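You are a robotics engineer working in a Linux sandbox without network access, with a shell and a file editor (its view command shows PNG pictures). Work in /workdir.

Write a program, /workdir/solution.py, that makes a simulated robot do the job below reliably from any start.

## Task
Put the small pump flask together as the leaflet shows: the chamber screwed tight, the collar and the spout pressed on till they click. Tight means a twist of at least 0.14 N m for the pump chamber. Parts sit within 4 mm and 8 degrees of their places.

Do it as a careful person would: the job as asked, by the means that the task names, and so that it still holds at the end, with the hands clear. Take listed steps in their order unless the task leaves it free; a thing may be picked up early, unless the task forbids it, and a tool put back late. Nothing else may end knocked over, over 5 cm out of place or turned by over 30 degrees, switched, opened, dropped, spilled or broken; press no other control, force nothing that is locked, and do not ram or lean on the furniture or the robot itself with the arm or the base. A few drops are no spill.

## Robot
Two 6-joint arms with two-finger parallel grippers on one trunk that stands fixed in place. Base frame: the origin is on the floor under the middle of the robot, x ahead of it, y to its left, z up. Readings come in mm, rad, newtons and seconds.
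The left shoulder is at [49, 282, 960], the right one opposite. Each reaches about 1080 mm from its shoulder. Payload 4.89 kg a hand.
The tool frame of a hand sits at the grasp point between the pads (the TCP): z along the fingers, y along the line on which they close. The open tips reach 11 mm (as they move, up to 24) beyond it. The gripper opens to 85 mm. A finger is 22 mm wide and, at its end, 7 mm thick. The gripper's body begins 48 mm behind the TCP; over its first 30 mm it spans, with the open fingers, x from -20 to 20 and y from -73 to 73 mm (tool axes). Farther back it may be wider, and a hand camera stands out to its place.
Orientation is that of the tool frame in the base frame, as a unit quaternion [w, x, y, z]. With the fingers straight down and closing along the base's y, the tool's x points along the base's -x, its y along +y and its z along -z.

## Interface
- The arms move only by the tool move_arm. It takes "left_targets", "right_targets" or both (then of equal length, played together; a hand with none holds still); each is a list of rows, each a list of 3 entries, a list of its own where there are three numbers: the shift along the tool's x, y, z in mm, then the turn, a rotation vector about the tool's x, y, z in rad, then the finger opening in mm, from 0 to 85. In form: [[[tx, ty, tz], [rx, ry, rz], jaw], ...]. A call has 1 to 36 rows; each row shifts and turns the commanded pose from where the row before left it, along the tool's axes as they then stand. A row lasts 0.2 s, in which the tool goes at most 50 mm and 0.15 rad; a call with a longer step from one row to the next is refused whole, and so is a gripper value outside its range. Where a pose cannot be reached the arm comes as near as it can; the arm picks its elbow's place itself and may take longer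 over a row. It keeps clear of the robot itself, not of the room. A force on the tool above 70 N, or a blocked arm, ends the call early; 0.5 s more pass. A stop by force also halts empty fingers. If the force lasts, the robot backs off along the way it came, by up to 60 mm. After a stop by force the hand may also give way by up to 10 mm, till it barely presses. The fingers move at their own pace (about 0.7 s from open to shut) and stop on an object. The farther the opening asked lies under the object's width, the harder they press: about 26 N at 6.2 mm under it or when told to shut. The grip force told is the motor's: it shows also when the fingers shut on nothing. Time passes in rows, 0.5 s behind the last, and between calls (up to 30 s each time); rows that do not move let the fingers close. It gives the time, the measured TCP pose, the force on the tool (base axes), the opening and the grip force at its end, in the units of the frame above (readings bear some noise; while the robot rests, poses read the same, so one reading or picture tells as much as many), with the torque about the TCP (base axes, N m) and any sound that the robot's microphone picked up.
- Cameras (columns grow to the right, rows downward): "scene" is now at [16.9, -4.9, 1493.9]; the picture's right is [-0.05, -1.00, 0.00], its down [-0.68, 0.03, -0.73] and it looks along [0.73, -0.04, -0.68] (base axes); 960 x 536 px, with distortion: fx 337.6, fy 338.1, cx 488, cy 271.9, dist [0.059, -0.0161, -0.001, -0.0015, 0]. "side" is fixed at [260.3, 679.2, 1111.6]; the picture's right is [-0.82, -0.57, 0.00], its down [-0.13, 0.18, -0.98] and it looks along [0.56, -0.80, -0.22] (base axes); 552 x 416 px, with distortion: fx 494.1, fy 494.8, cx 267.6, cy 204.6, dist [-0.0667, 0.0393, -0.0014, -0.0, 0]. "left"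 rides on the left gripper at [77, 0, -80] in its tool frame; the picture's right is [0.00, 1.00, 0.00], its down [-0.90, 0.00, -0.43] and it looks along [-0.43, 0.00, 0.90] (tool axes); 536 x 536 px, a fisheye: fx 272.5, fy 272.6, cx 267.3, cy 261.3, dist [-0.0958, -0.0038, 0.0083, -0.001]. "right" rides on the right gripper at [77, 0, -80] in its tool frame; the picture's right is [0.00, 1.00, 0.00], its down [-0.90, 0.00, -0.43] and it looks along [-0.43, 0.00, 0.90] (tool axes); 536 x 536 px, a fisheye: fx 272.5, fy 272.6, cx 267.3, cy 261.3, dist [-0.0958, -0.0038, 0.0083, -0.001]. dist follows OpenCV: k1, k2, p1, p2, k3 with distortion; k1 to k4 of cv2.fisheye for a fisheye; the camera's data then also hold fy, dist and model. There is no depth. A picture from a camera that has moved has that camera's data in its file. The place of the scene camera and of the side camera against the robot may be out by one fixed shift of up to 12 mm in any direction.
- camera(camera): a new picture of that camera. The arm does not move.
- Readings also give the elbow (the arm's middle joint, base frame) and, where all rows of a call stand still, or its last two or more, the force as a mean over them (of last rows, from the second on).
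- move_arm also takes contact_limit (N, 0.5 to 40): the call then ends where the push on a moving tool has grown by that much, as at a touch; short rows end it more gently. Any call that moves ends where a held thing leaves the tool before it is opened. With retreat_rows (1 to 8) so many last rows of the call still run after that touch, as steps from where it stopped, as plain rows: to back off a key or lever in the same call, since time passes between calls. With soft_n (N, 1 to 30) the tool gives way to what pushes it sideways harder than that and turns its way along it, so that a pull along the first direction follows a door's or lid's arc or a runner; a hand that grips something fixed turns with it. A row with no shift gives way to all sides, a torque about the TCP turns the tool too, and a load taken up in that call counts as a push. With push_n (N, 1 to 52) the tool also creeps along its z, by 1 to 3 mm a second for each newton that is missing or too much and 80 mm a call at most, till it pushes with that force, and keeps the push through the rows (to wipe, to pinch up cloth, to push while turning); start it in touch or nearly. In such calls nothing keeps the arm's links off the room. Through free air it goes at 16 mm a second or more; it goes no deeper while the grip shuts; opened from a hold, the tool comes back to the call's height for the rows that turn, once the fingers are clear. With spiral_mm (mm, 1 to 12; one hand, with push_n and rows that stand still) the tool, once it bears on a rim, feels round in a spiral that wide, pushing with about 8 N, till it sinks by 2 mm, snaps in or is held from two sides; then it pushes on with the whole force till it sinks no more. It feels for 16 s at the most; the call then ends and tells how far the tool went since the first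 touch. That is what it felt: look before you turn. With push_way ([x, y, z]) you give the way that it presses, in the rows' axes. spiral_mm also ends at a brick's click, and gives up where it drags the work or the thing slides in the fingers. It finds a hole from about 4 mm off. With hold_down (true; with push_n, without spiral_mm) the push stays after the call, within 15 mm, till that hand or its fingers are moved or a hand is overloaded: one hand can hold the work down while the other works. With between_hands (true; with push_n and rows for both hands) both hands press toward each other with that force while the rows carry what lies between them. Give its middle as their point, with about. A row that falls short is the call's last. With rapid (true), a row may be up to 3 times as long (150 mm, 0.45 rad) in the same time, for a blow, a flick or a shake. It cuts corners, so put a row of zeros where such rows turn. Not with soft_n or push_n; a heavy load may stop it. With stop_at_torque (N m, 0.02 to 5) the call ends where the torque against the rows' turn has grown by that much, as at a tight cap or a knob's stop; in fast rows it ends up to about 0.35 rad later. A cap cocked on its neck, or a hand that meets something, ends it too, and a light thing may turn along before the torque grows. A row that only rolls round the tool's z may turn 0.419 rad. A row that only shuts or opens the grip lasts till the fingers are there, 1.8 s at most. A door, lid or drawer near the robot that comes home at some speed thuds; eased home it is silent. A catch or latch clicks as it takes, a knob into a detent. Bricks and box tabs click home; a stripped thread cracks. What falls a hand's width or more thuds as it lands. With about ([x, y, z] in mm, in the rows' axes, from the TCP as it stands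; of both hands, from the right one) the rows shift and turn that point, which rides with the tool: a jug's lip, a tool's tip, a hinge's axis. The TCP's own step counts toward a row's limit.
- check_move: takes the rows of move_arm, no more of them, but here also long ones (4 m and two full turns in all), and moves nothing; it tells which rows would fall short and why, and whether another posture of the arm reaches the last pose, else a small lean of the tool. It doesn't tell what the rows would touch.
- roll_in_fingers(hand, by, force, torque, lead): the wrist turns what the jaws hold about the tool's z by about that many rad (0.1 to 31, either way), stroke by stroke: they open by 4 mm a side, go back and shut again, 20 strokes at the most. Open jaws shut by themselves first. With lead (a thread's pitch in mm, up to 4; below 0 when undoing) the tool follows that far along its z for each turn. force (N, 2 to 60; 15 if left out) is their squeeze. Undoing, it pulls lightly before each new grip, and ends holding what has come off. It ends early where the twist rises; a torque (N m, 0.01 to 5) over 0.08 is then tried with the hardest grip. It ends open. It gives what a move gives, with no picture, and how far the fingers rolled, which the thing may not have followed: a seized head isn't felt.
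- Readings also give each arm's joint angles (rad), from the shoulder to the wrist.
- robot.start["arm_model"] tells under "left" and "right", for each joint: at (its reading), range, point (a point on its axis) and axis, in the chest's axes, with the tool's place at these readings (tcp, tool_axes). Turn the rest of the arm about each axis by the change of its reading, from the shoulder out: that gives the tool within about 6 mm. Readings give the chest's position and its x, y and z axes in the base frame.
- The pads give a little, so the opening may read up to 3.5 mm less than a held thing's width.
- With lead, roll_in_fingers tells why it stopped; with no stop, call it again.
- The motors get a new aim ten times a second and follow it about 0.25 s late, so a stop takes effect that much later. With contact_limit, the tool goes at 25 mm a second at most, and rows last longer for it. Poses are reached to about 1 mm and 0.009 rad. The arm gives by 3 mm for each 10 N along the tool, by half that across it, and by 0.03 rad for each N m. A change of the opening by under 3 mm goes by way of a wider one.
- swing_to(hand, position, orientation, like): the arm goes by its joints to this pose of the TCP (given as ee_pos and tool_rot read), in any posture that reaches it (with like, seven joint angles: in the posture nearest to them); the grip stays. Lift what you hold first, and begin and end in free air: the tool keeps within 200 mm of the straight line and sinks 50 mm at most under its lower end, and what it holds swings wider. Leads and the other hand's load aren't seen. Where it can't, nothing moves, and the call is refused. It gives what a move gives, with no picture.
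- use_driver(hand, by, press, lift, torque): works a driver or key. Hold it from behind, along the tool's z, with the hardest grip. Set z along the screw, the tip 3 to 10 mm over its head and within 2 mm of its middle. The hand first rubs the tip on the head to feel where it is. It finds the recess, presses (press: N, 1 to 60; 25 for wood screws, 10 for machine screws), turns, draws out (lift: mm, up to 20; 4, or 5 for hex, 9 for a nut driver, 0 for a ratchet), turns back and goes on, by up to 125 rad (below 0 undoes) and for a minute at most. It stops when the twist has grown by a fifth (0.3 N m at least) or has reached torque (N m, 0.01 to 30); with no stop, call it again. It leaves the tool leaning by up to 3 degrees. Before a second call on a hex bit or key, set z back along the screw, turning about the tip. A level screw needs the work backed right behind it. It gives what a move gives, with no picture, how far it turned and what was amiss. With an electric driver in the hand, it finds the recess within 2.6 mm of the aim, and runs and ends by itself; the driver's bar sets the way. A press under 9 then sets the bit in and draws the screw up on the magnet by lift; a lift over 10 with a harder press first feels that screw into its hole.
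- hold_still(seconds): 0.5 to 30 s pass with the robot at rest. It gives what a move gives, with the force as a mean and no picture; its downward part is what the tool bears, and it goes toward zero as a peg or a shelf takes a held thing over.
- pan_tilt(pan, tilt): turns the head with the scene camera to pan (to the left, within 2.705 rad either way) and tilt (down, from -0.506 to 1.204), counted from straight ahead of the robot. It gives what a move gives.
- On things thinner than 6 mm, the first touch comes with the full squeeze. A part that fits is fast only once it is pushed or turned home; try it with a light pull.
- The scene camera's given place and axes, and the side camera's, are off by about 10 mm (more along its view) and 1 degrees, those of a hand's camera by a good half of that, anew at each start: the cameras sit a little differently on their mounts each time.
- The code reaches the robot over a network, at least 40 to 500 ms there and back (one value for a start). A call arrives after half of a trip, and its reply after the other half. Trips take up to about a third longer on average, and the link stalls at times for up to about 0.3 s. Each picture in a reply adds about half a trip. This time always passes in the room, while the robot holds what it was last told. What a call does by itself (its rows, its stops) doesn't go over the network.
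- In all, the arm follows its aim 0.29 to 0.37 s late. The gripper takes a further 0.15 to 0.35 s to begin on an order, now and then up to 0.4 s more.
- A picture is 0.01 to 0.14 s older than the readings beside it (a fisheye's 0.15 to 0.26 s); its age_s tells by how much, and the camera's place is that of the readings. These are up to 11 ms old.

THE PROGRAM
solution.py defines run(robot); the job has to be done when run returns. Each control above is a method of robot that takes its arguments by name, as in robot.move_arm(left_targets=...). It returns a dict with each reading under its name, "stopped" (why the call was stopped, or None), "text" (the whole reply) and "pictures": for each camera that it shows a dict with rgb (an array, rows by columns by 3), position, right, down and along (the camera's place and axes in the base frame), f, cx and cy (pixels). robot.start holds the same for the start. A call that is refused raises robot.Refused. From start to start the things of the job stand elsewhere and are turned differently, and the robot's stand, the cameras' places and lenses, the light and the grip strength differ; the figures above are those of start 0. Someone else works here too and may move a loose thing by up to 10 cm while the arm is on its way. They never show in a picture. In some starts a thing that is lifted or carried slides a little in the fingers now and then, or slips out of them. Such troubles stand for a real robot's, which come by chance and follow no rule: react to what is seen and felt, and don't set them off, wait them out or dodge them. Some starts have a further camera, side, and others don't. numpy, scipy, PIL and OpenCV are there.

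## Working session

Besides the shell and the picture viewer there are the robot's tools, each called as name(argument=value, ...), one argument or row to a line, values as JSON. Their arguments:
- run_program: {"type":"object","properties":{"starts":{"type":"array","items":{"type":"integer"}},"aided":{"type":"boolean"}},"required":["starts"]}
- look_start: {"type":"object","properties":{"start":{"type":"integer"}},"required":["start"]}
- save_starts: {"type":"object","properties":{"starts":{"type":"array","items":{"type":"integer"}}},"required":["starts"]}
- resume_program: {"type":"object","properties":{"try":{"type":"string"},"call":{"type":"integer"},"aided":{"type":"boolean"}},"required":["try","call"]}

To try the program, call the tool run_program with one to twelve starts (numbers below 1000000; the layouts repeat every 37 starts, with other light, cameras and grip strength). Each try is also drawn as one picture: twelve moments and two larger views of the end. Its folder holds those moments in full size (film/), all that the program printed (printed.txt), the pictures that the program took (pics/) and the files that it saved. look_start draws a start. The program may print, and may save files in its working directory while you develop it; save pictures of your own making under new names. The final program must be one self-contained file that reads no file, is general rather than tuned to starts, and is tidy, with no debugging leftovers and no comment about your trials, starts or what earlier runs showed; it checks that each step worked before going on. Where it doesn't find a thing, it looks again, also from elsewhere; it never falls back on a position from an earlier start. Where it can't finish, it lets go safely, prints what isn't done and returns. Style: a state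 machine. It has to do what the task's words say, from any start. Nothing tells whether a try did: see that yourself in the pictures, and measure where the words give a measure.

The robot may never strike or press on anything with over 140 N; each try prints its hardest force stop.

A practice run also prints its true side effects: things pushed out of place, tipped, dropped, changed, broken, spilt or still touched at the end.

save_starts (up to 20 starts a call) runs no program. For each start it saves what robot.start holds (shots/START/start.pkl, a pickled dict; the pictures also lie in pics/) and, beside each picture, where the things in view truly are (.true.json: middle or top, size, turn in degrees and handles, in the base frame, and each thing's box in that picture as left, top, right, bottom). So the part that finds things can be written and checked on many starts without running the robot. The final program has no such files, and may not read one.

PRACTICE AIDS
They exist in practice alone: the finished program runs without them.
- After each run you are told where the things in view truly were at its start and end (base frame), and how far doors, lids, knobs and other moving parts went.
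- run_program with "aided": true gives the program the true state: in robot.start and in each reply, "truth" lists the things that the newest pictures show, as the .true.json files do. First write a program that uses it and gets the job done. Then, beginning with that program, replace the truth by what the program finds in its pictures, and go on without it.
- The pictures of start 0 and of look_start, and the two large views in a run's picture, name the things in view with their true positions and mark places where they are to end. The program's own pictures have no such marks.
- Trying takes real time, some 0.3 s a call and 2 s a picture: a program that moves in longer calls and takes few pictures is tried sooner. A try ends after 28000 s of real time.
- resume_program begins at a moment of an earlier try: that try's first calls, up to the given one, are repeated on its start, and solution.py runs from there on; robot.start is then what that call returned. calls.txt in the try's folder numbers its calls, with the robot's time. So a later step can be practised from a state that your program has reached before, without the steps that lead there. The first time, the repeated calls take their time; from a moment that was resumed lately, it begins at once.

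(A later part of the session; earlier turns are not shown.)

```bash
cd /workdir && sed -n 1,420p src/f_job.py
```

```text
# --------------------------------------------------------------------------------------
# The job

@dataclass
class Progress:
    """What has happened in the present step of the leaflet."""
    setbacks: int = 0
    fruitless_surveys: int = 0
    insertions: int = 0
    astray: bool = False        # the part may have fallen
    tight: bool = False
    failed: list = field(default_factory=list)   # the tool's poses in grasps that came to nothing
    origin: Thing = None        # where the part was taken from
    spot: np.ndarray = None     # where it is likely to lie after a fall or a change of grasp
    empty: list = field(default_factory=list)    # spots where it was looked for in vain


class Job:
    """The state machine. Each state is a method that does one step and returns the next state."""
    MOST_SETBACKS = 12

    def __init__(self, robot):
        self.robot = robot
        self.sounds = []
        self.arms = [Arm(robot, side, self.sounds) for side in ("right", "left")]
        self.to_do, self.step = list(PARTS), Progress()
        self.flask_shape = SHAPES["flask"]
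        self.things, self.holders = {}, {}
        self.plan = None

    def run(self):
        state = self.survey
        while state:
            try:
                state = state()
            except (Setback, self.robot.Refused, ValueError) as trouble:
                print(f"{self.part.name}: {trouble}" if self.to_do else trouble)
                self.step.setbacks += 1
                if isinstance(trouble, Slip):
                    self.note_slip()
                if state in (self.give_up, self.finish):
                    break
                state = self.recover if self.step.setbacks <= self.MOST_SETBACKS else self.give_up
        print("Not fitted: " + ", ".join(part.name for part in self.to_do) if self.to_do else "The flask is together.")

    # What is known

    @property
    def part(self):
        return self.to_do[0]

    @property
    def flask(self):
        return self.things["flask"]

    @property
    def fast(self):
        """Whether the part is fastened, if it has to be: twisted tight, or clicked and not popped off since."""
        return {"": True, "screw": self.step.tight, "click": self.sounds[-1:] not in ([], ["pop"])}[self.part.fastening]

    def on_flask(self, thing):
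        return np.linalg.norm(thing.place - self.destination(self.part.bears).place) < 25

    def known(self, but=""):
        return [thing for group in (self.things, self.holders) for name, thing in group.items() if name != but]

    def in_front(self, but):
        """The known things that are tall enough to hide another."""
        return [thing for thing in self.known(but) if thing.shape.height > 35]

    def note(self, name, thing):
        self.things[name] = thing
        if name in HOLDER_LIFT and thing.is_upright and not self.step.astray and thing.place[2] < TABLE_Z + 20:
            self.holders[name] = Thing(SHAPES[name + " holder"], thing.place - HOLDER_LIFT[name] * UP)

    def note_slip(self):
        over_flask = "flask" in self.things and math.dist(self.arm.tcp[:2], self.flask.place[:2]) < 60
        self.step.astray, self.step.spot = True, None if over_flask else self.arm.tcp

    def find_flask(self, views):
        """Looks for the flask all over the table. It may have the present part on it."""
        self.things.pop("flask", None)
        shapes = [self.flask_shape]
        if self.step.origin and SHAPES[self.part.name].is_round:
            shapes.append(self.flask_shape.topped(SHAPES[self.part.name], self.part.seat))
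        poses = [Thing(shape, TABLE_Z * UP) for shape in shapes]
        found, score = best_of(views, poses, grid(TABLE_X, TABLE_Y, 4), self.in_front("flask"))
        if score > LEAST_SCORE["flask"]:
            self.note("flask", replace(found, shape=self.flask_shape))

    def find(self, name, views, places):
        """Looks for an upright part at these places; what was known of it is forgotten."""
        self.things.pop(name, None)
        places = clear_of(places, SHAPES[name].radius, self.known(name))
        if len(places):
            found, score = search(views, standing(name), places, self.in_front(name))
            if score > LEAST_SCORE[name]:
                self.note(name, found)

    def find_astray(self, views, places, hunches=()):
        """The present part's likeliest pose and its score: in its holder, at a hunch or at a lump in the places."""
        name, empty = self.part.name, self.step.empty
        spots = lumps(views, SHAPES[name], places, self.known(name), 3 + len(empty))
        spots = [spot for spot in spots if all(math.dist(spot[:2], other[:2]) > 30 for other in empty)][:3]
        near = np.vstack([around(spot, 27, 3).reshape(-1, 3) for spot in [*hunches, *spots]])
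        near = clear_of(near, 6, self.known(name))
        if name not in self.holders:
            return best_of(views, [standing(name), *fallen(name)], near, self.in_front(name))
        return max(search(views, standing(name), around(self.holders[name].place, 12, 2), self.in_front(name)),
                   best_of(views, fallen(name), near, self.in_front(name)), key=lambda find: find[1])

    def confirm(self, name, view, keep_yaw=False, others=()):
        """Finds a thing again near where it was, and tells whether it has moved."""
        before = self.things.pop(name)
        pose = Thing(before.shape.core, before.place, before.axes) if keep_yaw else before
        others = [*others, *self.in_front(name)] + ([self.arm.held] if self.arm.load else [])
        found, score = search([view], pose, around(before.heart, 55 if name == "spout" else 30, 1.5), others)
        if score < LEAST_SCORE[name]:
            raise Setback(f"the {name} is not where it was")
        if name == "spout":   # from afar, its two ends look alike
            unmoved = refined([view], before, others)
            if score_of([view], unmoved, others) * (1 + (math.dist(view.eye, before.place) / 400) ** 2) > score:
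                found = unmoved
        self.note(name, replace(found, shape=before.shape))
        return found.differs(before)

    def confirm_load(self, view):
        arm = self.arm
        pinch = arm.tcp + (tip_reach(self.part.width) - 6) * arm.axes[:, 2]
        arm.hold(fit_held(view, arm.held, pinch, [self.flask]))

    def destination(self, height):
        """The part over its place on the flask, with its foot at this height above the flask's."""
        outward = PEG_RADIUS if self.part.name == "spout" else 0.0
        return Thing(SHAPES[self.part.name], self.flask.place + self.flask.axes @ (outward, 0, height), self.flask.axes)

    # Ways through the air

    def clear_height(self):
        """The height at which the lowest point of a hand or its load passes over everything."""
        return max(TABLE_Z + self.flask_shape.height, TABLE_Z + 160, *(thing.top for thing in self.known())) + HEADROOM

    def above(self, place, load):
        """The point at or over a place at which the TCP, with this load, passes over everything."""
        hanging = max(25, np.linalg.norm(load.place) if load else 0)
        return np.append(place[:2], max(place[2], self.clear_height() + hanging))

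    def travel(self, place, axes):
        """Rises over everything, then goes to the pose, or over it if it lies lower."""
        arm = self.arm
        if self.above(arm.tcp, arm.load)[2] > arm.tcp[2] + 5:
            arm.move(self.above(arm.tcp, arm.load), step=20)
        arm.move(self.above(place, arm.load), axes, rest=2)

    def park(self):
        if not self.arm.parked:
            self.travel(*self.arm.pose(*PARKING))
            self.arm.parked = True

    def use(self, arm):
        """Gets the other arm out of this one's way."""
        for self.arm in self.arms:
            if self.arm is not arm:
                self.park()
        self.arm = arm

    def pose_over(self, height, aside=(0, 0, 0), grasp=None):
        """The tool's pose that holds the part upright over its place, or aside of it in the flask's axes."""
        arm, load = (grasp.arm, grasp.load) if grasp else (self.arm, self.arm.load)
        goal = self.destination(height).moved(self.flask.axes @ aside)
        if goal.spins:
            goal = goal.moved(0, (0, 0, arm.ahead(goal.place) - tool_yaw(load.tool_for(goal)[1])))
        return load.tool_for(goal)

    def planner(self, arm, others):
        return Planner(arm, self.part, others, self.clear_height() + 25, self.step.failed)

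    def choose_grasp(self):
        """The cheapest grasp of either hand for which the part and where it goes are within reach."""
        thing = self.things[self.part.name]
        others = [] if self.on_flask(thing) else self.known(self.part.name)
        grasps = [grasp for arm in self.arms for grasp in self.planner(arm, others).grasps(thing)
                  if grasp.cost < Planner.HOPELESS]
        for grasp in sorted(grasps, key=lambda grasp: grasp.cost - 3 * (grasp.arm is self.arm))[:80]:
            place, axes = grasp.load.tool_for(thing)
            way = [(self.above(place, grasp.load), axes), (place, axes),
                   grasp.load.tool_for(grasp.goal) if grasp.goal else
                   self.pose_over(self.clear_height() - TABLE_Z + 12, grasp=grasp)]
            if all(grasp.arm.may_reach(*pose) for pose in way):
                self.use(grasp.arm)
                if self.arm.can_reach(way):
                    return grasp
        raise Setback("neither hand reaches it")

    def put_down(self, goal):
        """Lowers the held part onto the table till it bears, lets go and rises."""
        arm = self.arm
        if self.on_flask(goal):
            goal = goal.lying(self.planner(arm, self.known()).free_spot(goal))
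        place, axes = arm.load.tool_for(goal)
        self.travel(place, axes)
        if not arm.move(place + 20 * UP, axes, step=5, contact_limit=4):
            arm.move(place - 6 * UP, axes, step=1.5, contact_limit=3)
        arm.let_go(arm.opening + 12)
        self.things[self.part.name] = goal
        arm.move(arm.tcp + 50 * UP, step=8)

    # The states

    def survey(self):
        """Looks over the table from several sides and finds the flask and the parts."""
        lookouts, views = LOOKOUTS[self.step.fruitless_surveys % len(LOOKOUTS)], {}
        self.step.fruitless_surveys += 1
        for arm in [self.arm] if self.arm.load else self.arms:
            self.use(arm)
            arm.jaw, views[arm] = 0.0 if arm.load else WIDE_OPEN, []
            for lookout in lookouts:
                self.travel(*arm.pose(*lookout))
                views[arm].append(arm.look())
        if not all(arm.calibrated for arm in views):
            self.calibrate(views)
        every_view = sum(views.values(), [])
        self.find_flask(every_view)
        if "flask" not in self.things:
            raise Setback("the flask is nowhere to be seen")
        if self.arm.load:
            return self.carry
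        self.find_parts(every_view)
        if self.part.name in self.things:
            self.step.fruitless_surveys = 0
            return self.approach
        if self.step.origin and not self.step.astray:
            return self.inspect
        self.step.astray = True
        self.step.spot = self.find_astray(every_view, grid(TABLE_X, TABLE_Y, 4))[0].heart
        return self.examine

    def calibrate(self, views):
        """Finds how the cameras sit on the hands, from the flask and the plainest parts."""
        every_view = sum(views.values(), [])
        for view in every_view:
            view.set_mount(np.zeros(6))
        tracks = track_plain_parts(every_view)
        for arm in views:
            arm.mount = rough_mount(views[arm], tracks)
        self.things.clear()
        self.find_flask(every_view)
        for name, track in tracks.items():
            if track:
                self.find(name, every_view, around(np.median([seen.place for seen in track.values()], 0), 30, 2.5))
        for arm in views:
            arm.mount, agreement = fine_mount(views[arm], self.things, arm.mount)
            arm.calibrated = agreement > 0.45
        if not all(arm.calibrated for arm in views):
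            raise Setback("the views of a hand camera do not agree")

    def find_parts(self, views):
        """Sees which of the later parts are still where they were, and searches the table for the rest."""
        self.things.pop(self.part.name, None)
        parts = self.to_do[1:] if self.step.astray else self.to_do
        names = [name for name in LEAST_SCORE if name in [part.name for part in parts]]
        for name in names:
            if name in self.things:
                self.find(name, views, around(self.things[name].heart, 12, 2))
        for name in names:
            if name not in self.things:
                self.find(name, views, grid(TABLE_X, TABLE_Y, 2 + SHAPES[name].radius / 30))

    def examine(self):
        """Looks closely, from three sides, at the spot where the part may lie, and sees how it lies."""
        name, spot, views = self.part.name, self.step.spot, []
        self.step.spot = None
        self.things.pop(name, None)
        self.use(self.arms[int(spot[1] > 0)])
        self.arm.jaw = WIDE_OPEN
        planner = self.planner(self.arm, self.known(name))
        for pose in planner.lookouts(spot):
            self.travel(*pose)
            self.arm.creep(*pose)
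            views.append(self.arm.look())
        found, score = self.find_astray(views, around(spot, 120, 4), [spot]) if views else (None, 0)
        if score < 0.8 * LEAST_SCORE[name]:
            self.step.empty.append(spot)
            raise Setback("it does not lie where it was looked for")
        self.step.spot = found.heart
        if math.dist(found.heart[:2], spot[:2]) > 50:
            raise Setback("it lies farther off")
        if name in END_MARKS:
            found = right_way_round(views, found, END_MARKS[name])
        self.things[name] = min(found, found.end_for_end, key=planner.cost_of_next) if name in REVERSIBLE else found
        return self.approach

    def approach(self):
        """Chooses a grasp, goes over the part, and sees that it is still there."""
        name = self.part.name
        if name not in self.things:
            return self.survey
        for _ in range(3):
            thing, self.plan = self.things[name], self.choose_grasp()
            self.arm.jaw = self.plan.width + (9 if self.on_flask(thing) else 14)
            self.travel(*self.plan.load.tool_for(thing))
            if not thing.is_upright or not self.confirm(name, self.arm.look()):
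                return self.descend
        raise Setback("it is never where it seemed to be")

    def descend(self):
        """Comes down to just over the part, and has a close look at it unless it has just been examined."""
        thing = self.things[self.part.name]
        place, axes = self.plan.load.tool_for(thing)
        self.step.failed.append((place, axes))
        self.arm.creep(place + 55 * UP, axes)
        if thing.is_upright and self.confirm(self.part.name, self.arm.look()):
            raise Setback("it has moved")
        return self.grasp

    def grasp(self):
        """Takes the part, sees how it sits between the fingers, and lifts it out."""
        arm, thing = self.arm, self.things.pop(self.part.name)
        place, axes = self.plan.load.tool_for(thing)
        arm.creep(place + 30 * UP, axes)
        arm.creep(place, axes, step=3)
        arm.grip(self.plan.width, 3 if thing.is_upright else 8)
        self.step.failed.pop()
        self.step.origin = thing
        view, others = arm.look(), [self.flask] if self.on_flask(thing) else []
        if thing.spins:
            thing = search([view], thing, around(thing.heart, 6, 1), others)[0]
        arm.hold(refined([view], thing, others))
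        self.plan.load = arm.load
        if self.part.fastening and self.on_flask(thing):
            return self.insert
        arm.move(arm.tcp + 15 * UP, step=3, rest=2)
        if arm.force[2] < -3:
            arm.move(place, step=2)
            arm.let_go(arm.opening + 9)
            raise Setback("something heavy comes up with it")
        arm.move(arm.tcp + 45 * UP, step=10)
        return self.carry

    def carry(self):
        """Brings the part high over the flask, and sees where the flask and the part are."""
        aside = (0, 35, 0) if self.part.name == "spout" else (0, 0, 0)
        pose = self.pose_over(self.clear_height() - TABLE_Z, aside)
        if self.plan.goal or not self.arm.can_reach([pose]):
            return self.set_down
        self.travel(*pose)
        view = self.arm.look()
        self.confirm_load(view)
        if self.confirm("flask", view):
            raise Setback("the flask has moved")
        askew = self.arm.load.differs(self.plan.load, 8) or self.on_flask(self.step.origin)
        return self.set_down if askew and self.part.name not in HOLDER_LIFT else self.aim

    def set_down(self):
        """Puts the part on the table to take it anew."""
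        self.put_down(self.plan.goal or self.step.origin)
        self.step.setbacks += 1
        self.step.spot = self.things[self.part.name].heart
        if self.step.setbacks > self.MOST_SETBACKS:
            return self.give_up
        return self.examine if self.step.astray else self.approach

    def aim(self):
        """Lowers the part to just over its place, and lines it up from a close look."""
        arm, height = self.arm, self.part.entry + 6
        aside = (15, 0, 0) if self.part.name == "spout" else (0, 0, 0)
        self.travel(*self.pose_over(height, aside))
        arm.creep(*self.pose_over(height, aside))
        arm.creep(*self.pose_over(height), step=2)
        view = arm.look()
        self.confirm_load(view)
        if self.confirm("flask", view, keep_yaw=True):
            raise Setback("the flask has moved")
        arm.creep(*self.pose_over(height - 3), step=1)
        return self.insert

    def insert(self):
        """Lowers the part till it bears, and feels for the opening if that is too high or it has to click."""
        arm, part = self.arm, self.part

        def gap():
            return arm.held.place[2] - TABLE_Z - part.bears

        self.step.astray, self.step.spot = False, None
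        self.step.insertions += 1
        if not arm.move(arm.tcp + self.destination(part.seat - 9).place - arm.held.place, step=1.2, contact_limit=4):
            raise Setback("it found nothing to sit on")
        must_click = part.fastening == "click"
        for force, feels_round in FIRM_PUSHES if must_click else LIGHT_PUSHES:
            if not self.fast if must_click else gap() > 2.5:
                spiral = {"spiral_mm": 3 if self.step.insertions == 1 else 5} if feels_round else {}
                arm.stay(push_n=force, push_way=(-UP @ arm.axes).tolist(), **spiral)
        if gap() > part.doubt and not (must_click and self.fast):
            raise Setback("it did not go in")
        return self.screw if part.fastening == "screw" else self.release

    def screw(self):
        """Turns the chamber home in strokes as wide as the arm can make, till the twist rises."""
        arm, part, axis = self.arm, self.part, self.flask.place
        middle = swung(arm.tcp, arm.axes, axis, arm.ahead(axis) - tool_yaw(arm.axes))
        stroke = next((angle for angle in (120, 90, 60)
                       if arm.can_reach([swung(*middle, axis, end) for end in (angle / 2, 0, -angle / 2)])), 40)
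        place, axes = swung(*middle, axis, stroke / 2)
        offset = place - axis
        for done in range(0, MOST_TURNING, stroke):
            arm.let_go(WIDE_OPEN)
            self.confirm("flask", arm.look(), keep_yaw=True, others=[self.destination(part.seat)])
            axis, sunk = self.flask.place, min(THREAD_PITCH * done / 360, part.bears - part.seat)
            arm.move(axis + offset - sunk * UP, axes)
            arm.move(axis + offset - sunk * UP, axes, rest=1)
            arm.grip(part.width)
            arm.move(arm.tcp - 3 * UP, step=2, rest=1)
            poses = [swung(arm.tcp - THREAD_PITCH * angle / 360 * UP, arm.axes, axis, -angle)
                     for angle in range(5, stroke + 1, 5)]
            if (arm.follow(poses, stop_at_torque=0.14) or arm.twist(axis) > LEAST_TWIST) and self.tighten(axis):
                return self.release
        raise Setback("it does not come tight")
```

```bash
cd /workdir && sed -n 420,510p src/f_job.py; cat src/e_arm.py
```

```text
    def tighten(self, axis):
        """Presses down so that the flask stays put and turns on in small steps; tells whether the twist came."""
        arm, twists = self.arm, [0.0, 0.0]
        for angle in (0, *[-2] * 8):
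            place, axes = swung(arm.tcp, arm.axes, axis, angle)
            arm.move(place + (arm.force - 12 * UP) * (0.15, 0.15, 0.45), axes, step=3, rest=2)
            twists.append(arm.twist(axis))
            if np.mean(twists[-2:]) > AIMED_TWIST:
                break
        self.step.tight = np.mean(twists[-2:]) > LEAST_TWIST
        arm.move(arm.tcp + 0.45 * max(arm.force[2], 0) * UP, step=3)
        return self.step.tight

    def release(self):
        arm = self.arm
        arm.let_go(arm.opening + 9)
        arm.move(arm.tcp + 50 * UP, step=8, rest=2)
        return self.check

    def inspect(self):
        """Goes to look for the part on the flask."""
        goal = self.destination(self.part.seat)
        self.arm.jaw = WIDE_OPEN
        self.travel(goal.place + (self.part.bite + 70) * UP, tool_axes(self.arm.ahead(goal.place), 25))
        return self.check

    def check(self):
        """Sees that the part has stayed in its place, and goes on to the next."""
        part, view = self.part, self.arm.look()
        self.confirm("flask", view, keep_yaw=part.fastening != "screw", others=[self.destination(part.seat)])
        seated = self.destination(part.seat)
        found, score = search([view], seated, around(seated.heart, 10, 1), [self.flask])
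        least = LEAST_SCORE[part.name] * (1.4 if self.step.astray else 1)
        if not (self.fast and score > 0.6 * least if part.fastening else
                score > least and not found.differs(seated, 3.2)):
            raised = max(map(self.destination, np.arange(part.seat, part.bears + 10)),
                         key=lambda pose: score_of([view], pose, [self.flask]))
            found, score = search([view], raised, around(raised.heart, 10, 1), [self.flask])
            if score > least * (1 + len(self.step.failed) / 4) and not found.differs(raised, 12, 30):
                self.things[part.name] = found
                raise Setback("it is not home")
            print(f"{part.name}: it is not on the flask")
            self.step.astray = True
            return self.survey
        if seated.shape.is_round:
            self.flask_shape = self.flask_shape.topped(seated.shape, part.seat)
            self.note("flask", replace(self.flask, shape=self.flask_shape))
        self.to_do.pop(0)
        self.sounds.clear()
        self.step = Progress()
        return self.approach if self.to_do else self.finish

    def recover(self):
        """Gets the hand out of where it is, and takes up the step again from where it can."""
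        arm, name = self.arm, self.part.name
        if arm.jaw == 0 and not arm.load:
            arm.let_go(arm.opening + 9)
        if arm.move(arm.tcp + 45 * UP, step=3, contact_limit=8) and arm.load:
            return self.release
        if "flask" not in self.things:
            return self.survey
        if arm.load:
            return self.carry
        if name in self.things and self.on_flask(self.things[name]):
            return self.approach
        if self.step.spot is not None:
            return self.examine
        return self.inspect if self.step.origin else self.survey

    def give_up(self):
        """Puts back what the hand holds."""
        if self.arm.load:
            self.put_down(self.step.origin)
        self.arm.let_go(self.arm.opening + 9)
        return self.finish

    def finish(self):
        self.park()


def run(robot):
    Job(robot).run()

# --------------------------------------------------------------------------------------
# Moving

class Arm:
    """One arm with its hand and camera. Its load is the held thing, in the tool's axes."""

    def __init__(self, robot, side, sounds):
        self.robot, self.side, self.sounds = robot, side, sounds
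        self.mirror = 1 if side == "left" else -1
        self.base = SHOULDER * (1, self.mirror, 1)
        self.mount, self.calibrated = np.zeros(6), False
        self.jaw, self.load, self.parked = WIDE_OPEN, None, False
        self.read(robot.start)

    def read(self, reply):
        w, x, y, z = reply[f"{self.side}_tool_rot"]
        self.axes = Rotation.from_quat([x, y, z, w]).as_matrix()
        self.tcp = np.array(reply[f"{self.side}_ee_pos"], float)
        self.force = np.array(reply.get(f"{self.side}_mean force", reply[f"{self.side}_ft_force"]), float)
        self.torque = np.array(reply[f"{self.side}_torque"], float)
        self.opening = reply[f"{self.side}_gripper_width"]
        self.sounds.extend(re.findall("snap|click|pop", str(reply.get("heard"))))
        if self.load and (self.opening < 6 or "left the tool" in str(reply.get("stopped"))):
            self.load = None
            raise Slip("it slipped out of the fingers")

    @property
    def held(self):
        return self.load.carried(self.tcp, self.axes)

    def hold(self, thing):
        self.load = thing.seen_from(self.tcp, self.axes)

    def ahead(self, place):
        """The yaw in which the arm points when it reaches for a place."""
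        return bearing(place - self.base)

    def pose(self, x, y, z, yaw, pitch):
        """A pose that is given for the left hand, as this hand takes it."""
        return np.array([x, y * self.mirror, z], float), tool_axes(yaw * self.mirror, pitch)

    def twist(self, axis):
        """The torque on the tool about an upright axis, in N m."""
        return self.torque[2] + np.cross((self.tcp - axis) / 1000, self.force)[2]

    def look(self):
        picture = self.robot.camera(camera=self.side)["pictures"][self.side]
        return View(picture, self.tcp, self.opening, self.mount)

    def line(self, start, end, step, turn_step=8.0):
        """Poses on the straight way between two. The wrist never turns through the side where it has its stop."""
        middle = -25.0 * self.mirror
        yaws = np.array([middle + wrap(tool_yaw(axes) - middle) for _, axes in (start, end)])
        leans = [Rotation.from_matrix(axes @ tool_axes(yaw, 0).T).as_rotvec(degrees=True)
                 for (_, axes), yaw in zip((start, end), yaws)]
        count = math.ceil(max(math.dist(start[0], end[0]) / step, (np.ptp(yaws) + math.dist(*leans)) / turn_step, 1))
        between = (np.linspace(*ends, count + 1)[1:] for ends in ((start[0], end[0]), leans, yaws))
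        return [(place, turned(lean) @ tool_axes(yaw, 0)) for place, lean, yaw in zip(*between)]

    def rows(self, poses):
        return [[((place - start) @ before).tolist(), Rotation.from_matrix(before.T @ axes).as_rotvec().tolist(),
                 float(self.jaw)] for (start, before), (place, axes) in zip([(self.tcp, self.axes), *poses], poses)]

    def follow(self, poses, **options):
        """Goes through the poses; tells whether one of the stops asked for in the options came first."""
        self.parked = False
        rows = self.rows(poses)
        for first in range(0, len(rows), 36):
            reply = self.robot.move_arm(**{f"{self.side}_targets": rows[first:first + 36]}, **options)
            self.read(reply)
            if reply["stopped"] and not options:
                raise Setback("the arm was stopped on its way")
            if reply["stopped"]:
                return True
        return False

    def move(self, place, axes=None, step=30.0, rest=0, **options):
        poses = self.line((self.tcp, self.axes), (place, self.axes if axes is None else axes), step)
        return self.follow(poses + poses[-1:] * rest, **options)

    def creep(self, place, axes=None, step=5.0):
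        """Goes to a pose near things, ready to stop at a touch."""
        touched = self.move(place, axes, step, rest=2, contact_limit=5)
        if math.dist(self.tcp, place) > (3.5 if touched else 8):
            raise Setback("the hand met something on its way" if touched else "the arm fell short")

    def stay(self, **options):
        return self.move(self.tcp, rest=2, **options)

    def may_reach(self, place, axes):
        """Whether the arm is long enough for a pose, well clear of the wrist's stop, itself and the parked hand."""
        wrist = place - WRIST_TO_TCP * axes[:, 2] - self.base
        pan = bearing(wrist) + self.mirror * math.degrees(WRIST_ASIDE / math.hypot(*wrist[:2]))
        across = heading(pan + 90)
        link = np.cross(axes[:, 2], across)
        stretch = np.linalg.norm(wrist - wrist @ across * across - WRIST_LINK * link / np.linalg.norm(link))
        apart = min(math.dist((x, -self.mirror * y), PARKING[:2]) for x, y, _ in (place, self.base + wrist))
        folded = self.mirror * axes[:, 2] @ across
        return stretch < FULL_STRETCH and abs(wrap(tool_yaw(axes) - pan)) < 155 and -0.9 < folded < 0.6 and apart > 230

    def can_reach(self, poses):
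        way = [pose for ends in zip([(self.tcp, self.axes), *poses], poses) for pose in self.line(*ends, 400, 60)]
        try:
            reply = self.robot.check_move(**{f"{self.side}_targets": self.rows(way)})
        except self.robot.Refused:
            return False
        return not any("fall short" in key for key in reply)

    def grip(self, width, tolerance=3):
        self.jaw = 0.0
        self.stay()
        if abs(self.opening - width) > tolerance:
            raise Setback("the fingers did not get hold of it")

    def let_go(self, opening):
        self.load, self.jaw = None, min(opening, WIDE_OPEN)
        self.stay()


# --------------------------------------------------------------------------------------
# Choosing a grasp

@dataclass
class Grasp:
    """A way to take a part. With a goal, the part is only put down there to be taken anew."""
    arm: Arm
    load: Thing
    width: float
    cost: float
    goal: Thing = None


class Planner:
    """Lists the ways in which one arm can get at a part among other things, from above the ceiling."""
    DETOUR = 60.0
    HOPELESS = 1200.0

    def __init__(self, arm, part, others, ceiling, failed=()):
        self.arm, self.part, self.others, self.ceiling, self.failed = arm, part, others, ceiling, failed

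    def cost(self, place, axes, width):
        points = place + hand_points(width + 14) @ axes.T
        if points[:, 2].min() < TABLE_Z + 1 or not all(self.arm.may_reach(np.append(place[:2], height), axes)
                                                       for height in (place[2], self.ceiling)):
            return math.inf
        wrist = place - 250 * axes[:, 2]
        strain = abs(wrap(tool_yaw(axes) - self.arm.ahead(place))) / 10 + math.dist(wrist[:2], self.arm.base[:2]) / 20
        again = sum(100 * math.exp(-np.sum((axes - other) ** 2) / 0.3 - np.sum((place - spot) ** 2) / 900)
                    for spot, other in self.failed)
        return crowding(points, self.others) + strain + again

    def lookouts(self, spot):
        """Poses on three sides from which the camera has a near and free view of a spot on the table."""
        spot = np.append(spot[:2], TABLE_Z + 15)

        def cost(pose):
            eye = pose[0] + pose[1] @ CAMERA_ON_TOOL
            hidden = any(other.hides(spot[None], eye)[0] for other in self.others)
            return self.cost(*pose, 70) + 200 * hidden + math.dist(eye, spot) / 2

        heights = np.arange(max(60, SHAPES[self.part.name].height + 35), 300, 45)
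        sides = [[(spot + height * UP, tool_axes(self.arm.ahead(spot) + middle + turn, 20))
                  for height in heights for turn in (-30, 0, 30)] for middle in (-80, 0, 80)]
        return [pose for pose in (min(side, key=cost) for side in sides) if cost(pose) < 500]

    def grasps(self, thing):
        """All grasps of the part: to fit it, to raise it from its side or head, or to lay it elsewhere."""
        if thing.is_upright and (thing.spins or thing.place[2] > TABLE_Z + 100):
            return self.fitting(thing)
        grasps = self.relayed(self.handling(thing, (0, 20)), thing)
        if thing.is_upright:
            return grasps + self.fitting(thing)
        for grasp, raised in self.raising(thing):
            cannot_stand = raised.is_upright and self.part.name in HOLDER_LIFT
            grasps += [grasp] if cannot_stand else self.relayed([grasp], raised, -2 * self.DETOUR)
        return grasps

    def grasp(self, thing, tip, axes, width, extra=0):
        place = tip - tip_reach(width) * axes[:, 2]
        return Grasp(self.arm, thing.seen_from(place, axes), width, self.cost(place, axes, width) + extra)

    def fitting(self, thing):
        """Grasps of an upright part that leave room to fit it. A greater pitch reaches farther."""
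        pinch, yaws = thing.place + (self.part.bite + 4) * UP, self.arm.ahead(thing.place) + np.arange(-120, 121, 15)
        if not thing.spins:
            pinch, yaws = pinch + 4 * thing.axes[:, 0], [thing.yaw + 180]
        return [self.grasp(thing, pinch + 4 * axes[:, 2] + 0.13 * (pitch - 20) * UP, axes, self.part.width, pitch - 20)
                for pitch in (20, 30, 40) for axes in (tool_axes(yaw, pitch) for yaw in yaws)]

    def handling(self, thing, pitches):
        """Grasps that only have to hold the part, with the finger tips just clear of the table."""
        pinch, span, _ = HANDLING[self.part.name]
        across = np.cross(UP, thing.axes[:, 2]) if thing.shape.is_round else thing.axes @ span
        yaws = range(0, 360, 30) if thing.spins else bearing(across) + np.array([-90, 90])
        grasps = []
        for axes in (tool_axes(yaw, pitch) for yaw in yaws for pitch in pitches):
            tip = thing.place + thing.axes @ pinch + 6 * axes[:, 2]
            tip[2] = max(tip[2], TABLE_Z + 2.5 + PAD_WIDTH / 2 * abs(axes[2, 0]))
            grasps.append(self.grasp(thing, tip, axes, max(span)))
        return [grasp for grasp in grasps if grasp.cost < self.HOPELESS]

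    def raising(self, thing):
        """Low grasps from which a quarter turn of the hand brings the part more upright, and the part after it.

        A flat part on its head is turned further, past its balance, so that it topples upright.
        """
        turn = TOPPLING_TURN.get(self.part.name, 90) if thing.spins else 90
        pairs = [(grasp, thing.moved(0, -turn * grasp.load.tool_for(thing)[1][:, 1]))
                 for grasp in self.handling(thing, [-70] if turn > 90 else [-55, -62])]
        better = [pair for pair in pairs if pair[1].axes[2, 2] > thing.axes[2, 2] + 0.5]
        return sorted(better, key=lambda pair: pair[0].cost)[:3]

    def relayed(self, grasps, thing, bonus=0):
        """These grasps, each with the turns in which it can put the thing down at a free spot to be taken anew."""
        spot, relayed = self.free_spot(thing), []
        for turn in range(0, 360, 30) if grasps else ():
            goal = thing.moved(0, (0, 0, turn)).lying(spot)
            extra = self.DETOUR + bonus + self.cost_of_next(goal) + crowding(goal.footprint[:, (0, 1, 3)], self.others)
            for grasp in grasps:
                place, axes = grasp.load.tool_for(goal)
                cost = grasp.cost + extra + self.cost(place + 5 * UP, axes, grasp.width)
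                relayed.append(replace(grasp, goal=goal, cost=cost))
        return relayed

    def cost_of_next(self, thing):
        """What the next grasp would cost that brings a part further, if it lay like this."""
        if thing.shape.is_round and thing.axes[2, 2] > 0.2:
            return 0
        grasps = self.fitting(thing) if thing.is_upright else [grasp for grasp, _ in self.raising(thing)]
        return min([math.inf, *(grasp.cost for grasp in grasps)])

    def free_spot(self, thing):
        """A place well inside the table, near the thing and far from the others."""
        margin = 55 + thing.shape.height / 2
        spots = grid((TABLE_X[0] + margin, 860), (TABLE_Y[0] + margin, 280), 15).reshape(-1, 3)
        room = np.min([gaps(spots, other) - other.shape.height / 4 for other in self.others], 0)
        way = sum(np.linalg.norm((spots - place)[:, :2], axis=1) for place in (thing.heart, self.arm.base))
        return spots[np.argmax(room.clip(None, 90) - way / 12)]
```

```bash
cd /workdir && cat src/c_see.py src/d_find.py
```

```text
# --------------------------------------------------------------------------------------
# Seeing

class View:
    """A picture of a hand camera. The mount says how the camera truly sits on the hand."""
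    DIRECTIONS = 12

    def __init__(self, picture, tcp, opening, mount):
        self.lens = picture
        self.image = cv2.GaussianBlur(picture["rgb"].astype(np.float32), (0, 0), 0.7)
        stated = np.array([picture["right"], picture["down"], picture["along"]]).T
        self.tcp, self.tool_axes = np.array(tcp, float), Rotation.from_matrix(stated @ CAMERA_AXES.T).as_matrix()
        self.tints = {}
        self.set_mount(mount)
        self.free = self.free_pixels(opening)

    def free_pixels(self, opening):
        """The part of the fisheye's circle that the gripper does not cover."""
        height, width = self.image.shape[:2]
        free = cv2.circle(np.zeros((height, width), np.uint8), (width // 2, height // 2), width // 2 - 12, 1, -1)
        for low, high in gripper_boxes(opening):
            pixels = self.project(self.tcp + lattice(low, high, 4) @ self.tool_axes.T)
            cv2.fillConvexPoly(free, cv2.convexHull(np.rint(pixels).astype(np.int32)), 0)
        return free

    def set_mount(self, mount):
        axes = self.tool_axes @ CAMERA_AXES
        self.eye = self.tcp + self.tool_axes @ CAMERA_ON_TOOL + axes @ mount[:3]
        self.axes = axes @ turned(mount[3:])

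    def project(self, points):
        x, y, z = np.moveaxis((points - self.eye.astype(points.dtype)) @ self.axes.astype(points.dtype), -1, 0)
        radius = np.sqrt(x * x + y * y) + 1e-6
        angle = np.arctan2(radius, z)
        lens, square = self.lens, angle * angle
        k1, k2, k3, k4 = map(float, lens["dist"])
        scale = angle * (1 + square * (k1 + square * (k2 + square * (k3 + square * k4)))) / radius
        return np.stack([lens["cx"] + lens["f"] * scale * x, lens["cy"] + lens["fy"] * scale * y], -1)

    def pixel_index(self, points):
        """Where the points lie in the flattened picture."""
        height, width = self.image.shape[:2]
        pixel = (self.project(points) + 0.5).astype(np.int32)
        return pixel[..., 1].clip(0, height - 1) * width + pixel[..., 0].clip(0, width - 1)

    def sees(self, points, others=()):
        seen = self.free.ravel()[self.pixel_index(points)] > 0
        for thing in others:
            seen &= ~thing.hides(points, self.eye)
        return seen

    def normals(self, points, along):
        step = self.project(points + 0.1 * along) - self.project(points)
        return step[:, ::-1] * (1, -1) / np.linalg.norm(step, axis=1, keepdims=True)

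    def edges_of(self, thing, others=(), pixels=3.0):
        """The visible points on a thing's edges, and the edges' normals in the picture."""
        spacing = pixels * np.linalg.norm(thing.place - self.eye) / self.lens["f"]
        points, along = thing.outline(self.eye, spacing)
        seen = self.sees(points, others)
        return points[seen], self.normals(points[seen], along[seen])

    @cached_property
    def edge_maps(self):
        """For each direction of the normal, how clear an edge each pixel shows (0 to 1)."""
        tone = 100 * np.log(self.image + 25)
        across, down = (cv2.Sobel(tone, cv2.CV_32F, *order) / 8 for order in ((1, 0), (0, 1)))
        xx, xy, yy = ((a * b).sum(2).ravel() for a, b in ((across, across), (across, down), (down, down)))
        turns = [heading(180 * k / self.DIRECTIONS).tolist() for k in range(self.DIRECTIONS)]
        steep = np.sqrt([np.abs(c * c * xx + 2 * c * s * xy + s * s * yy) for c, s, _ in turns])
        return (steep - 1.5 * np.roll(steep, self.DIRECTIONS // 2, 0)).clip(0) / (steep + 4)

    @cached_property
    def clutter(self):
        return cv2.blur(self.edge_maps.max(0).reshape(self.free.shape), (7, 7)).ravel()

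    def match(self, points, normals, tint=None):
        """For each point, how clearly an edge with that normal passes through it, plus its tint."""
        index = self.pixel_index(points)
        direction = np.rint(np.arctan2(normals[:, 1], normals[:, 0]) * self.DIRECTIONS / math.pi).astype(int)
        merit = self.edge_maps[direction % self.DIRECTIONS, index]
        return merit + self.tinted(tint)[index].clip(0, 0.4) if tint else merit

    def tinted(self, tint):
        if tint not in self.tints:
            self.tints[tint] = (self.image @ np.float32(tint) / (self.image.sum(2) + 40)).ravel()
        return self.tints[tint]

    def tinted_near(self, tint, places, radius):
        """How clearly a tint shows close round each place (0 to 1)."""
        return (8 * self.tinted(tint)[self.pixel_index(places[:, None] + radius * HALO[::3])].mean(1)).clip(0, 1)

    def wood_round(self, places):
        """How clearly each place lies in the middle of a wooden stand (0 to 1)."""
        inside, outside = (np.median(self.tinted(WOOD_TINT)[self.pixel_index(places[:, None] + radius * HALO)], axis=1)
                           for radius in (22, 55))
        return (10 * (inside - outside)).clip(0, 1)

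    def nearest_edges(self, points, normals, reach):
        """Where each point's edge lies along its normal, in pixels, and how clear it is (0 to 1)."""
        pixels = self.project(points)
        offsets = np.arange(-reach - 1, reach + 1.01, 0.5)
        across = (pixels[:, None] + offsets[:, None] * normals[:, None]).astype(np.float32)
        line = cv2.remap(self.image, across[..., 0], across[..., 1], cv2.INTER_CUBIC)
        steep = np.linalg.norm(line[:, 2:] - line[:, :-2], axis=2)
        before, here, after = steep[:, :-2], steep[:, 1:-1], steep[:, 2:]
        merit = here * (here >= before) * (here > after) * np.exp(-(offsets[2:-2] / reach) ** 2)
        best = np.arange(len(points)), merit.argmax(1)
        bend = np.minimum(before[best] - 2 * here[best] + after[best], -1e-6)
        offset = offsets[2:-2][best[1]] + np.clip(0.25 * (before[best] - after[best]) / bend, -0.5, 0.5)
        floor = 0.06 * (line.mean((1, 2)) + 25)
        return (pixels * normals).sum(1) + offset, (merit[best] > 0) * here[best] / (here[best] + floor)


def adjust(scene, start, spread, reaches=(3.0, 2.0, 1.5)):
    """Changes some numbers till the edges of a scene lie on those of the pictures.

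    scene(numbers) gives (view, thing, things in front) for every sighting. The spread says how
    far each number may lie from zero. Returns the numbers and the share of edges that agree.
    """
    numbers, spread = np.array(start, float), np.array(spread, float)
    agreement = 0.0
    for reach in reaches:
        targets = []
        for view, thing, others in scene(numbers):
            points, normals = view.edges_of(thing, others)
            found = view.nearest_edges(points, normals, reach) if len(points) else (np.zeros(0), np.zeros(0))
            targets.append((thing.own(points), normals, *found))
        clarity = np.concatenate([target[3] for target in targets])
        if len(clarity) < 12:
            return numbers, 0.0

        def misses(trial):
            return np.concatenate([(view.project(thing.place + points @ thing.axes.T) * normals).sum(1) - edge
                                   for (view, thing, _), (points, normals, edge, _) in zip(scene(trial), targets)])

        miss = misses(numbers)
        slope = np.array([misses(numbers + 0.01 * unit) - miss for unit in np.eye(len(numbers))]).T / 0.01
        change = np.zeros(len(numbers))
        for _ in range(6):
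            weight = clarity ** 2 / (1 + ((miss + slope @ change) / (0.35 * reach)) ** 2) ** 2
            change = -np.linalg.solve(slope.T @ (weight[:, None] * slope) + np.diag(spread ** -2),
                                      slope.T @ (weight * miss) + numbers * spread ** -2)
        numbers = numbers + change
        agreement = np.mean(clarity * np.exp(-(miss + slope @ change) ** 2))
    scene(numbers)
    return numbers, agreement


def sweep(view, thing, shifts, others=(), tile=80.0):
    """How well the picture shows the thing after each of many shifts; nan where it can't tell.

    Its edges count for it, and clutter round about counts against it. A coloured thing has to show
    its colour, and the pale siphon counts double over its stand.
    """
    shape = thing.shape
    tops = thing.place + shape.height * thing.axes[:, 2] + shifts
    tiles = np.floor((shifts - shifts.min(0)) / tile) @ (1e4, 1e2, 1)
    seen = np.linalg.norm(tops - view.eye, axis=1) < 450
    if tiles.any():
        seen &= view.sees(tops, others)
    ring = shape.height / 2 * thing.axes[:, 2] + (shape.radius + 16) * HALO
    scores = np.full(len(shifts), np.nan)
    for number in np.unique(tiles[seen]):
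        chosen = seen & (tiles == number)
        sample = thing.moved(shifts[chosen].mean(0))
        rest = np.float32(thing.place + shifts[chosen] - sample.place)[:, None]
        points, along = sample.outline(view.eye, max(2.5, shape.radius / 4))
        free = view.sees(points, others)
        if free.sum() > 0.35 * len(free):
            points, along = points[free], along[free]
            on, off = (view.clutter[view.pixel_index(np.float32(spots) + rest)]
                       for spots in (points[::3], sample.place + ring))
            edges = view.match(np.float32(points) + rest, view.normals(points, along), shape.tint)
            scores[chosen] = edges.mean(1) + on.mean(1) / 4 - np.median(off, axis=1) / 2
    if shape.tint:
        scores[seen] *= view.tinted_near(shape.tint, thing.heart + shifts[seen], shape.radius / 2).clip(0.4)
    if shape is SHAPES["siphon"] and thing.is_upright and thing.place[2] < TABLE_Z + 20:
        scores[seen] *= 1 + view.wood_round(thing.place + shifts[seen])
    return scores


def consensus(scores):
    """The mean over the views that can tell, lowered where those are few."""
    scores = np.array(scores)
    return np.nansum(scores, 0) / (np.isfinite(scores).sum(0) + len(scores) / 8)


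def grid(x_range, y_range, step):
    x, y = np.meshgrid(np.arange(*x_range, step), np.arange(*y_range, step), indexing="ij")
    return np.stack([x, y, np.zeros_like(x)], -1)


def around(place, reach, step):
    return grid((place[0] - reach, place[0] + reach), (place[1] - reach, place[1] + reach), step)


def standing(name):
    """A thing as it stands on the table or in its holder, at the origin's x and y."""
    return Thing(SHAPES[name], UP * (TABLE_Z + HOLDER_LIFT.get(name, 0)))


def fallen(name):
    """A part in each of the ways in which it can lie on the table."""
    return [Thing(SHAPES[name], UP, turned(turn)).lying(UP) for turn in HANDLING[name][2]]


def refined(views, thing, others=()):
    """A thing after the small shift and turn on the level that suit its edges best."""
    def placed(numbers):
        return thing.moved((*numbers[:2], 0), (0, 0, numbers[2]), thing.heart)

    return placed(adjust(lambda numbers: [(view, placed(numbers), others) for view in views],
                         np.zeros(3), (5, 5, 1e-3 if thing.spins else 10))[0])


def best_turn(views, thing, others):
    """Turns a thing about its upright axis to where what sticks out from it shows best."""
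    shape, core = thing.shape, Thing(thing.shape.core, thing.place)
    rings = ([ring for ring in rings if ring[-1] != 0] for rings in (shape.tubes, shape.rims))
    limbs = Thing(Shape(*rings, shape.boxes, shape.rods), thing.place, thing.axes)

    def score(turn):
        turned_limbs = limbs.moved(0, (0, 0, turn))
        merits = np.concatenate([view.match(*view.edges_of(turned_limbs, [core, *others])) for view in views])
        return merits.sum() / (len(merits) + 20) + 0.06 * math.exp(-(turn / 15) ** 2)

    return thing.moved(0, (0, 0, max(range(-180, 180, 3), key=score)))


def search(views, thing, places, others=()):
    """Which of the places suits a thing best; returns it there and its score.

    Where two suit about as well, the place that it has now is preferred.
    """
    shifts = places.reshape(-1, 3) - thing.heart * (1, 1, 0)
    if not (thing.is_upright or thing.spins):
        return search_lying(views, thing, shifts, others)
    core = thing if thing.shape.is_round else Thing(thing.shape.core, thing.place)
    scores = consensus([sweep(view, core, shifts, others) for view in views])
    merits = scores * (1 + 0.3 * np.exp(-(shifts ** 2).sum(1) / 9))
    if core is thing:
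        return refined(views, thing.moved(shifts[merits.argmax()]), others), scores[merits.argmax()]
    finds, least = [(thing, 0.0)], max((0.5 if thing.shape.boxes else 0.8) * merits.max(), 0.05)
    while merits.max() > least and len(finds) < 8:
        shift = shifts[merits.argmax()]
        merits[np.linalg.norm(shifts - shift, axis=1) < 10] = 0
        found = refined(views, best_turn(views, thing.moved(shift), others), others)
        finds.append((found, score_of(views, found, others)))
    return max(finds, key=lambda find: find[1])


def search_lying(views, thing, shifts, others):
    """The best of the shifts and of all turns for a thing that lies on its side, and its score."""
    def ranked(thing, shifts, turns):
        poses = [thing.moved(0, (0, 0, turn), thing.heart) for turn in turns]
        scores = [consensus([sweep(view, pose, shifts, others) for view in views]) for pose in poses]
        order = np.argsort([-score.max() for score in scores])
        return [poses[number].moved(shifts[scores[number].argmax()]) for number in order]

    nudges = around((0, 0), 4.5, 1.5).reshape(-1, 3)
    finds = [refined(views, ranked(rough, nudges, range(-12, 13, 3))[0], others)
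             for rough in ranked(thing, shifts, range(0, 360, 4 if thing.shape.height > 100 else 20))[:4]]
    return max(((found, score_of(views, found, others)) for found in finds),
               key=lambda find: find[1] * (1 if find[0].differs(thing) else 1.1))


def best_of(views, poses, places, others):
    """Searches for a thing in each of its poses; the first is preferred where two suit about as well."""
    finds = [search(views, pose, places, others)[0] for pose in poses]
    finds = [(found, score_of(views, found, others)) for found in finds]
    return max(finds, key=lambda find: find[1] * (1.1 if find is finds[0] else 1))


def score_of(views, thing, others=()):
    return consensus([sweep(view, thing, np.zeros((1, 3)), others) for view in views])[0]


def right_way_round(views, thing, marks):
    """A part as it is or end for end, whichever shows its marks more clearly on the side that faces the eye."""
    def merits(view, pose):
        points, normals = view.edges_of(replace(pose, shape=marks), [pose])
        outward, ray = pose.own(points) * (1, 1, 0), pose.own(view.eye) - pose.own(points)
        facing = (outward * ray).sum(1) > 0.2 * np.linalg.norm(outward, axis=1) * np.linalg.norm(ray, axis=1)
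        return view.match(points, normals)[facing]

    return max(thing, thing.end_for_end,
               key=lambda pose: np.hstack([0, *(merits(view, pose) for view in views)]).mean())


def clear_of(places, radius, things):
    """Those of the places where a thing of this radius has room to stand."""
    places = places.reshape(-1, 3)
    for thing in things:
        for x, y, other_radius, _ in np.unique(thing.footprint * (1, 1, 1, 0), axis=0):
            places = places[np.hypot(places[:, 0] - x, places[:, 1] - y) > other_radius + min(radius, 20) - 6]
    return places


def lumps(views, shape, places, others, count=4):
    """Those places of a 4 mm grid where something of about this size stands out most from the table."""
    spots, maps = places.reshape(-1, 3) + (TABLE_Z + 8) * UP, []
    for view in views:
        pixels = view.pixel_index(spots)
        seen = view.sees(spots, others) & (np.linalg.norm(spots - view.eye, axis=1) < 450)
        seen = cv2.erode(seen.reshape(places.shape[:2]).astype(np.uint8), None).ravel()
        odd = view.clutter[pixels] + (view.tinted(shape.tint)[pixels].clip(0, 1) if shape.tint else 0)
        maps.append(np.where(seen, odd, np.nan))
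    odd = consensus(maps) * on_open_table(spots)
    odd = cv2.GaussianBlur(odd.reshape(places.shape[:2]), (0, 0), shape.radius / 5, borderType=cv2.BORDER_CONSTANT)
    found = []
    for _ in range(count):
        found.append(spots[odd.argmax()] * (1, 1, 0))
        odd[np.linalg.norm(places - found[-1], axis=2) < 35] = 0
    return found


def on_open_table(places):
    x, y, _ = places.T
    back = np.where(y > LEAFLET_Y, LEAFLET_X + 10, TABLE_X[1])
    return (TABLE_X[0] < x) & (x < back) & (TABLE_Y[0] < y) & (y < TABLE_Y[1] - 18)


def fit_held(view, thing, pinch, others):
    """Where a held thing is now: as it was, slid down or, if that suits far better, swung about the pads' line."""
    hinge, shape = view.tool_axes[:, 1], thing.shape
    slides, swings = np.arange(-10.0, 5.1), np.arange(-24.0 if shape.is_round else -66.0, 24.1, 3.0)
    scores = np.nan_to_num([sweep(view, thing.moved(0, swing * hinge, pinch), slides[:, None] * UP, others)
                            for swing in swings])

    def fitted(slide, swing, trust):
        def placed(numbers):
            return thing.moved(numbers[:3] + slide * UP, (numbers[3] + swing) * hinge + numbers[4] * UP, pinch)

        numbers, agreement = adjust(lambda numbers: [(view, placed(numbers), others)], np.zeros(5),
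                                    (0.3, 0.3, 1.5, 1 if swing else 1e-3, 1e-3 if shape.is_round else 2))
        return placed(numbers), trust * agreement

    fits = [fitted(0, 0, 1.0), fitted(slides[scores[swings == 0].argmax()], 0, 0.97)]
    if shape.radius > 8:
        swing, slide = np.unravel_index(scores.argmax(), scores.shape)
        fits.append(fitted(slides[slide], swings[swing], 0.78))
    return max(fits, key=lambda fit: fit[1])[0]


def track_plain_parts(views):
    """Finds the plainest parts in views whose mounts are not known yet.

    Returns, for each part, where each view on its own puts it.
    """
    places = grid(TABLE_X, TABLE_Y, 3.0)
    shifts, size = places.reshape(-1, 3), places.shape[:2]
    disc = cv2.getStructuringElement(cv2.MORPH_ELLIPSE, (11, 11))
    maps = {name: [sweep(view, standing(name), shifts).reshape(size) for view in views] for name in PLAIN_PARTS}
    totals = {name: consensus([scores * 0 + cv2.dilate(np.nan_to_num(scores), disc) for scores in maps[name]])
              for name in PLAIN_PARTS}
    tracks = {}
    while totals:
        name = max(totals, key=lambda name: totals[name].max())
        away = np.linalg.norm(places - shifts[totals.pop(name).argmax()], axis=2)
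        totals = {other: total * (away > 40) for other, total in totals.items()}
        near = [np.nan_to_num(scores) * (away < 30) for scores in maps[name]]
        tracks[name] = {view: refined([view], standing(name).moved(shifts[scores.argmax()]))
                        for view, scores in zip(views, near) if scores.max() > 0.25}
    return tracks


def rough_mount(views, tracks):
    """The mount with which one camera's views come nearest to agreeing on the tracked parts."""
    bundles = []
    for track in tracks.values():
        tops = {view: track[view].place + UP * track[view].shape.height for view in views if view in track}
        bundles.append([(view, view.axes.T @ (top - view.eye), top[2]) for view, top in tops.items()])

    def scatter(mount):
        misses = [mount / MOUNT_SPREAD]
        for view in views:
            view.set_mount(mount)
        for bundle in bundles:
            rays = [(view.eye, view.axes @ ray, height) for view, ray, height in bundle]
            spots = [(eye + ray * (height - eye[2]) / ray[2])[:2] for eye, ray, height in rays]
            misses += [one - other for i, one in enumerate(spots) for other in spots[:i]]
        return np.concatenate(misses)

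    mount = least_squares(scatter, np.zeros(6), loss="soft_l1").x
    mount = least_squares(scatter, mount, loss="cauchy").x
    scatter(mount)
    return mount


def fine_mount(views, things, mount):
    """The mount with which one camera's views agree on the things' edges, and how well they do."""
    things = {name: Thing(thing.shape.core, thing.place) for name, thing in things.items()}
    in_front = {name: [things["flask"]] if name != "flask" and "flask" in things else [] for name in things}
    sightings = [(view, name) for view in views for name, thing in things.items()
                 if np.linalg.norm(thing.place - view.eye) < 400
                 and search([view], thing, around(thing.place, 6, 2), in_front[name])[1] > LEAST_SCORE[name]]
    names = sorted({name for _, name in sightings})
    if len(sightings) < 8:
        return mount, 0.0

    def scene(numbers):
        for view in views:
            view.set_mount(numbers[:6])
        shifts = dict(zip(names, numbers[6:].reshape(-1, 2)))
        now = {name: things[name].moved((*shift, 0)) for name, shift in shifts.items()}
        return [(view, now[name], in_front[name]) for view, name in sightings]

    numbers, agreement = adjust(scene, [*mount, *[0, 0] * len(names)], [*MOUNT_SPREAD, *[5, 5] * len(names)],
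                                (4.0, 3.0, 2.0, 1.5, 1.5))
    return numbers[:6], agreement
```

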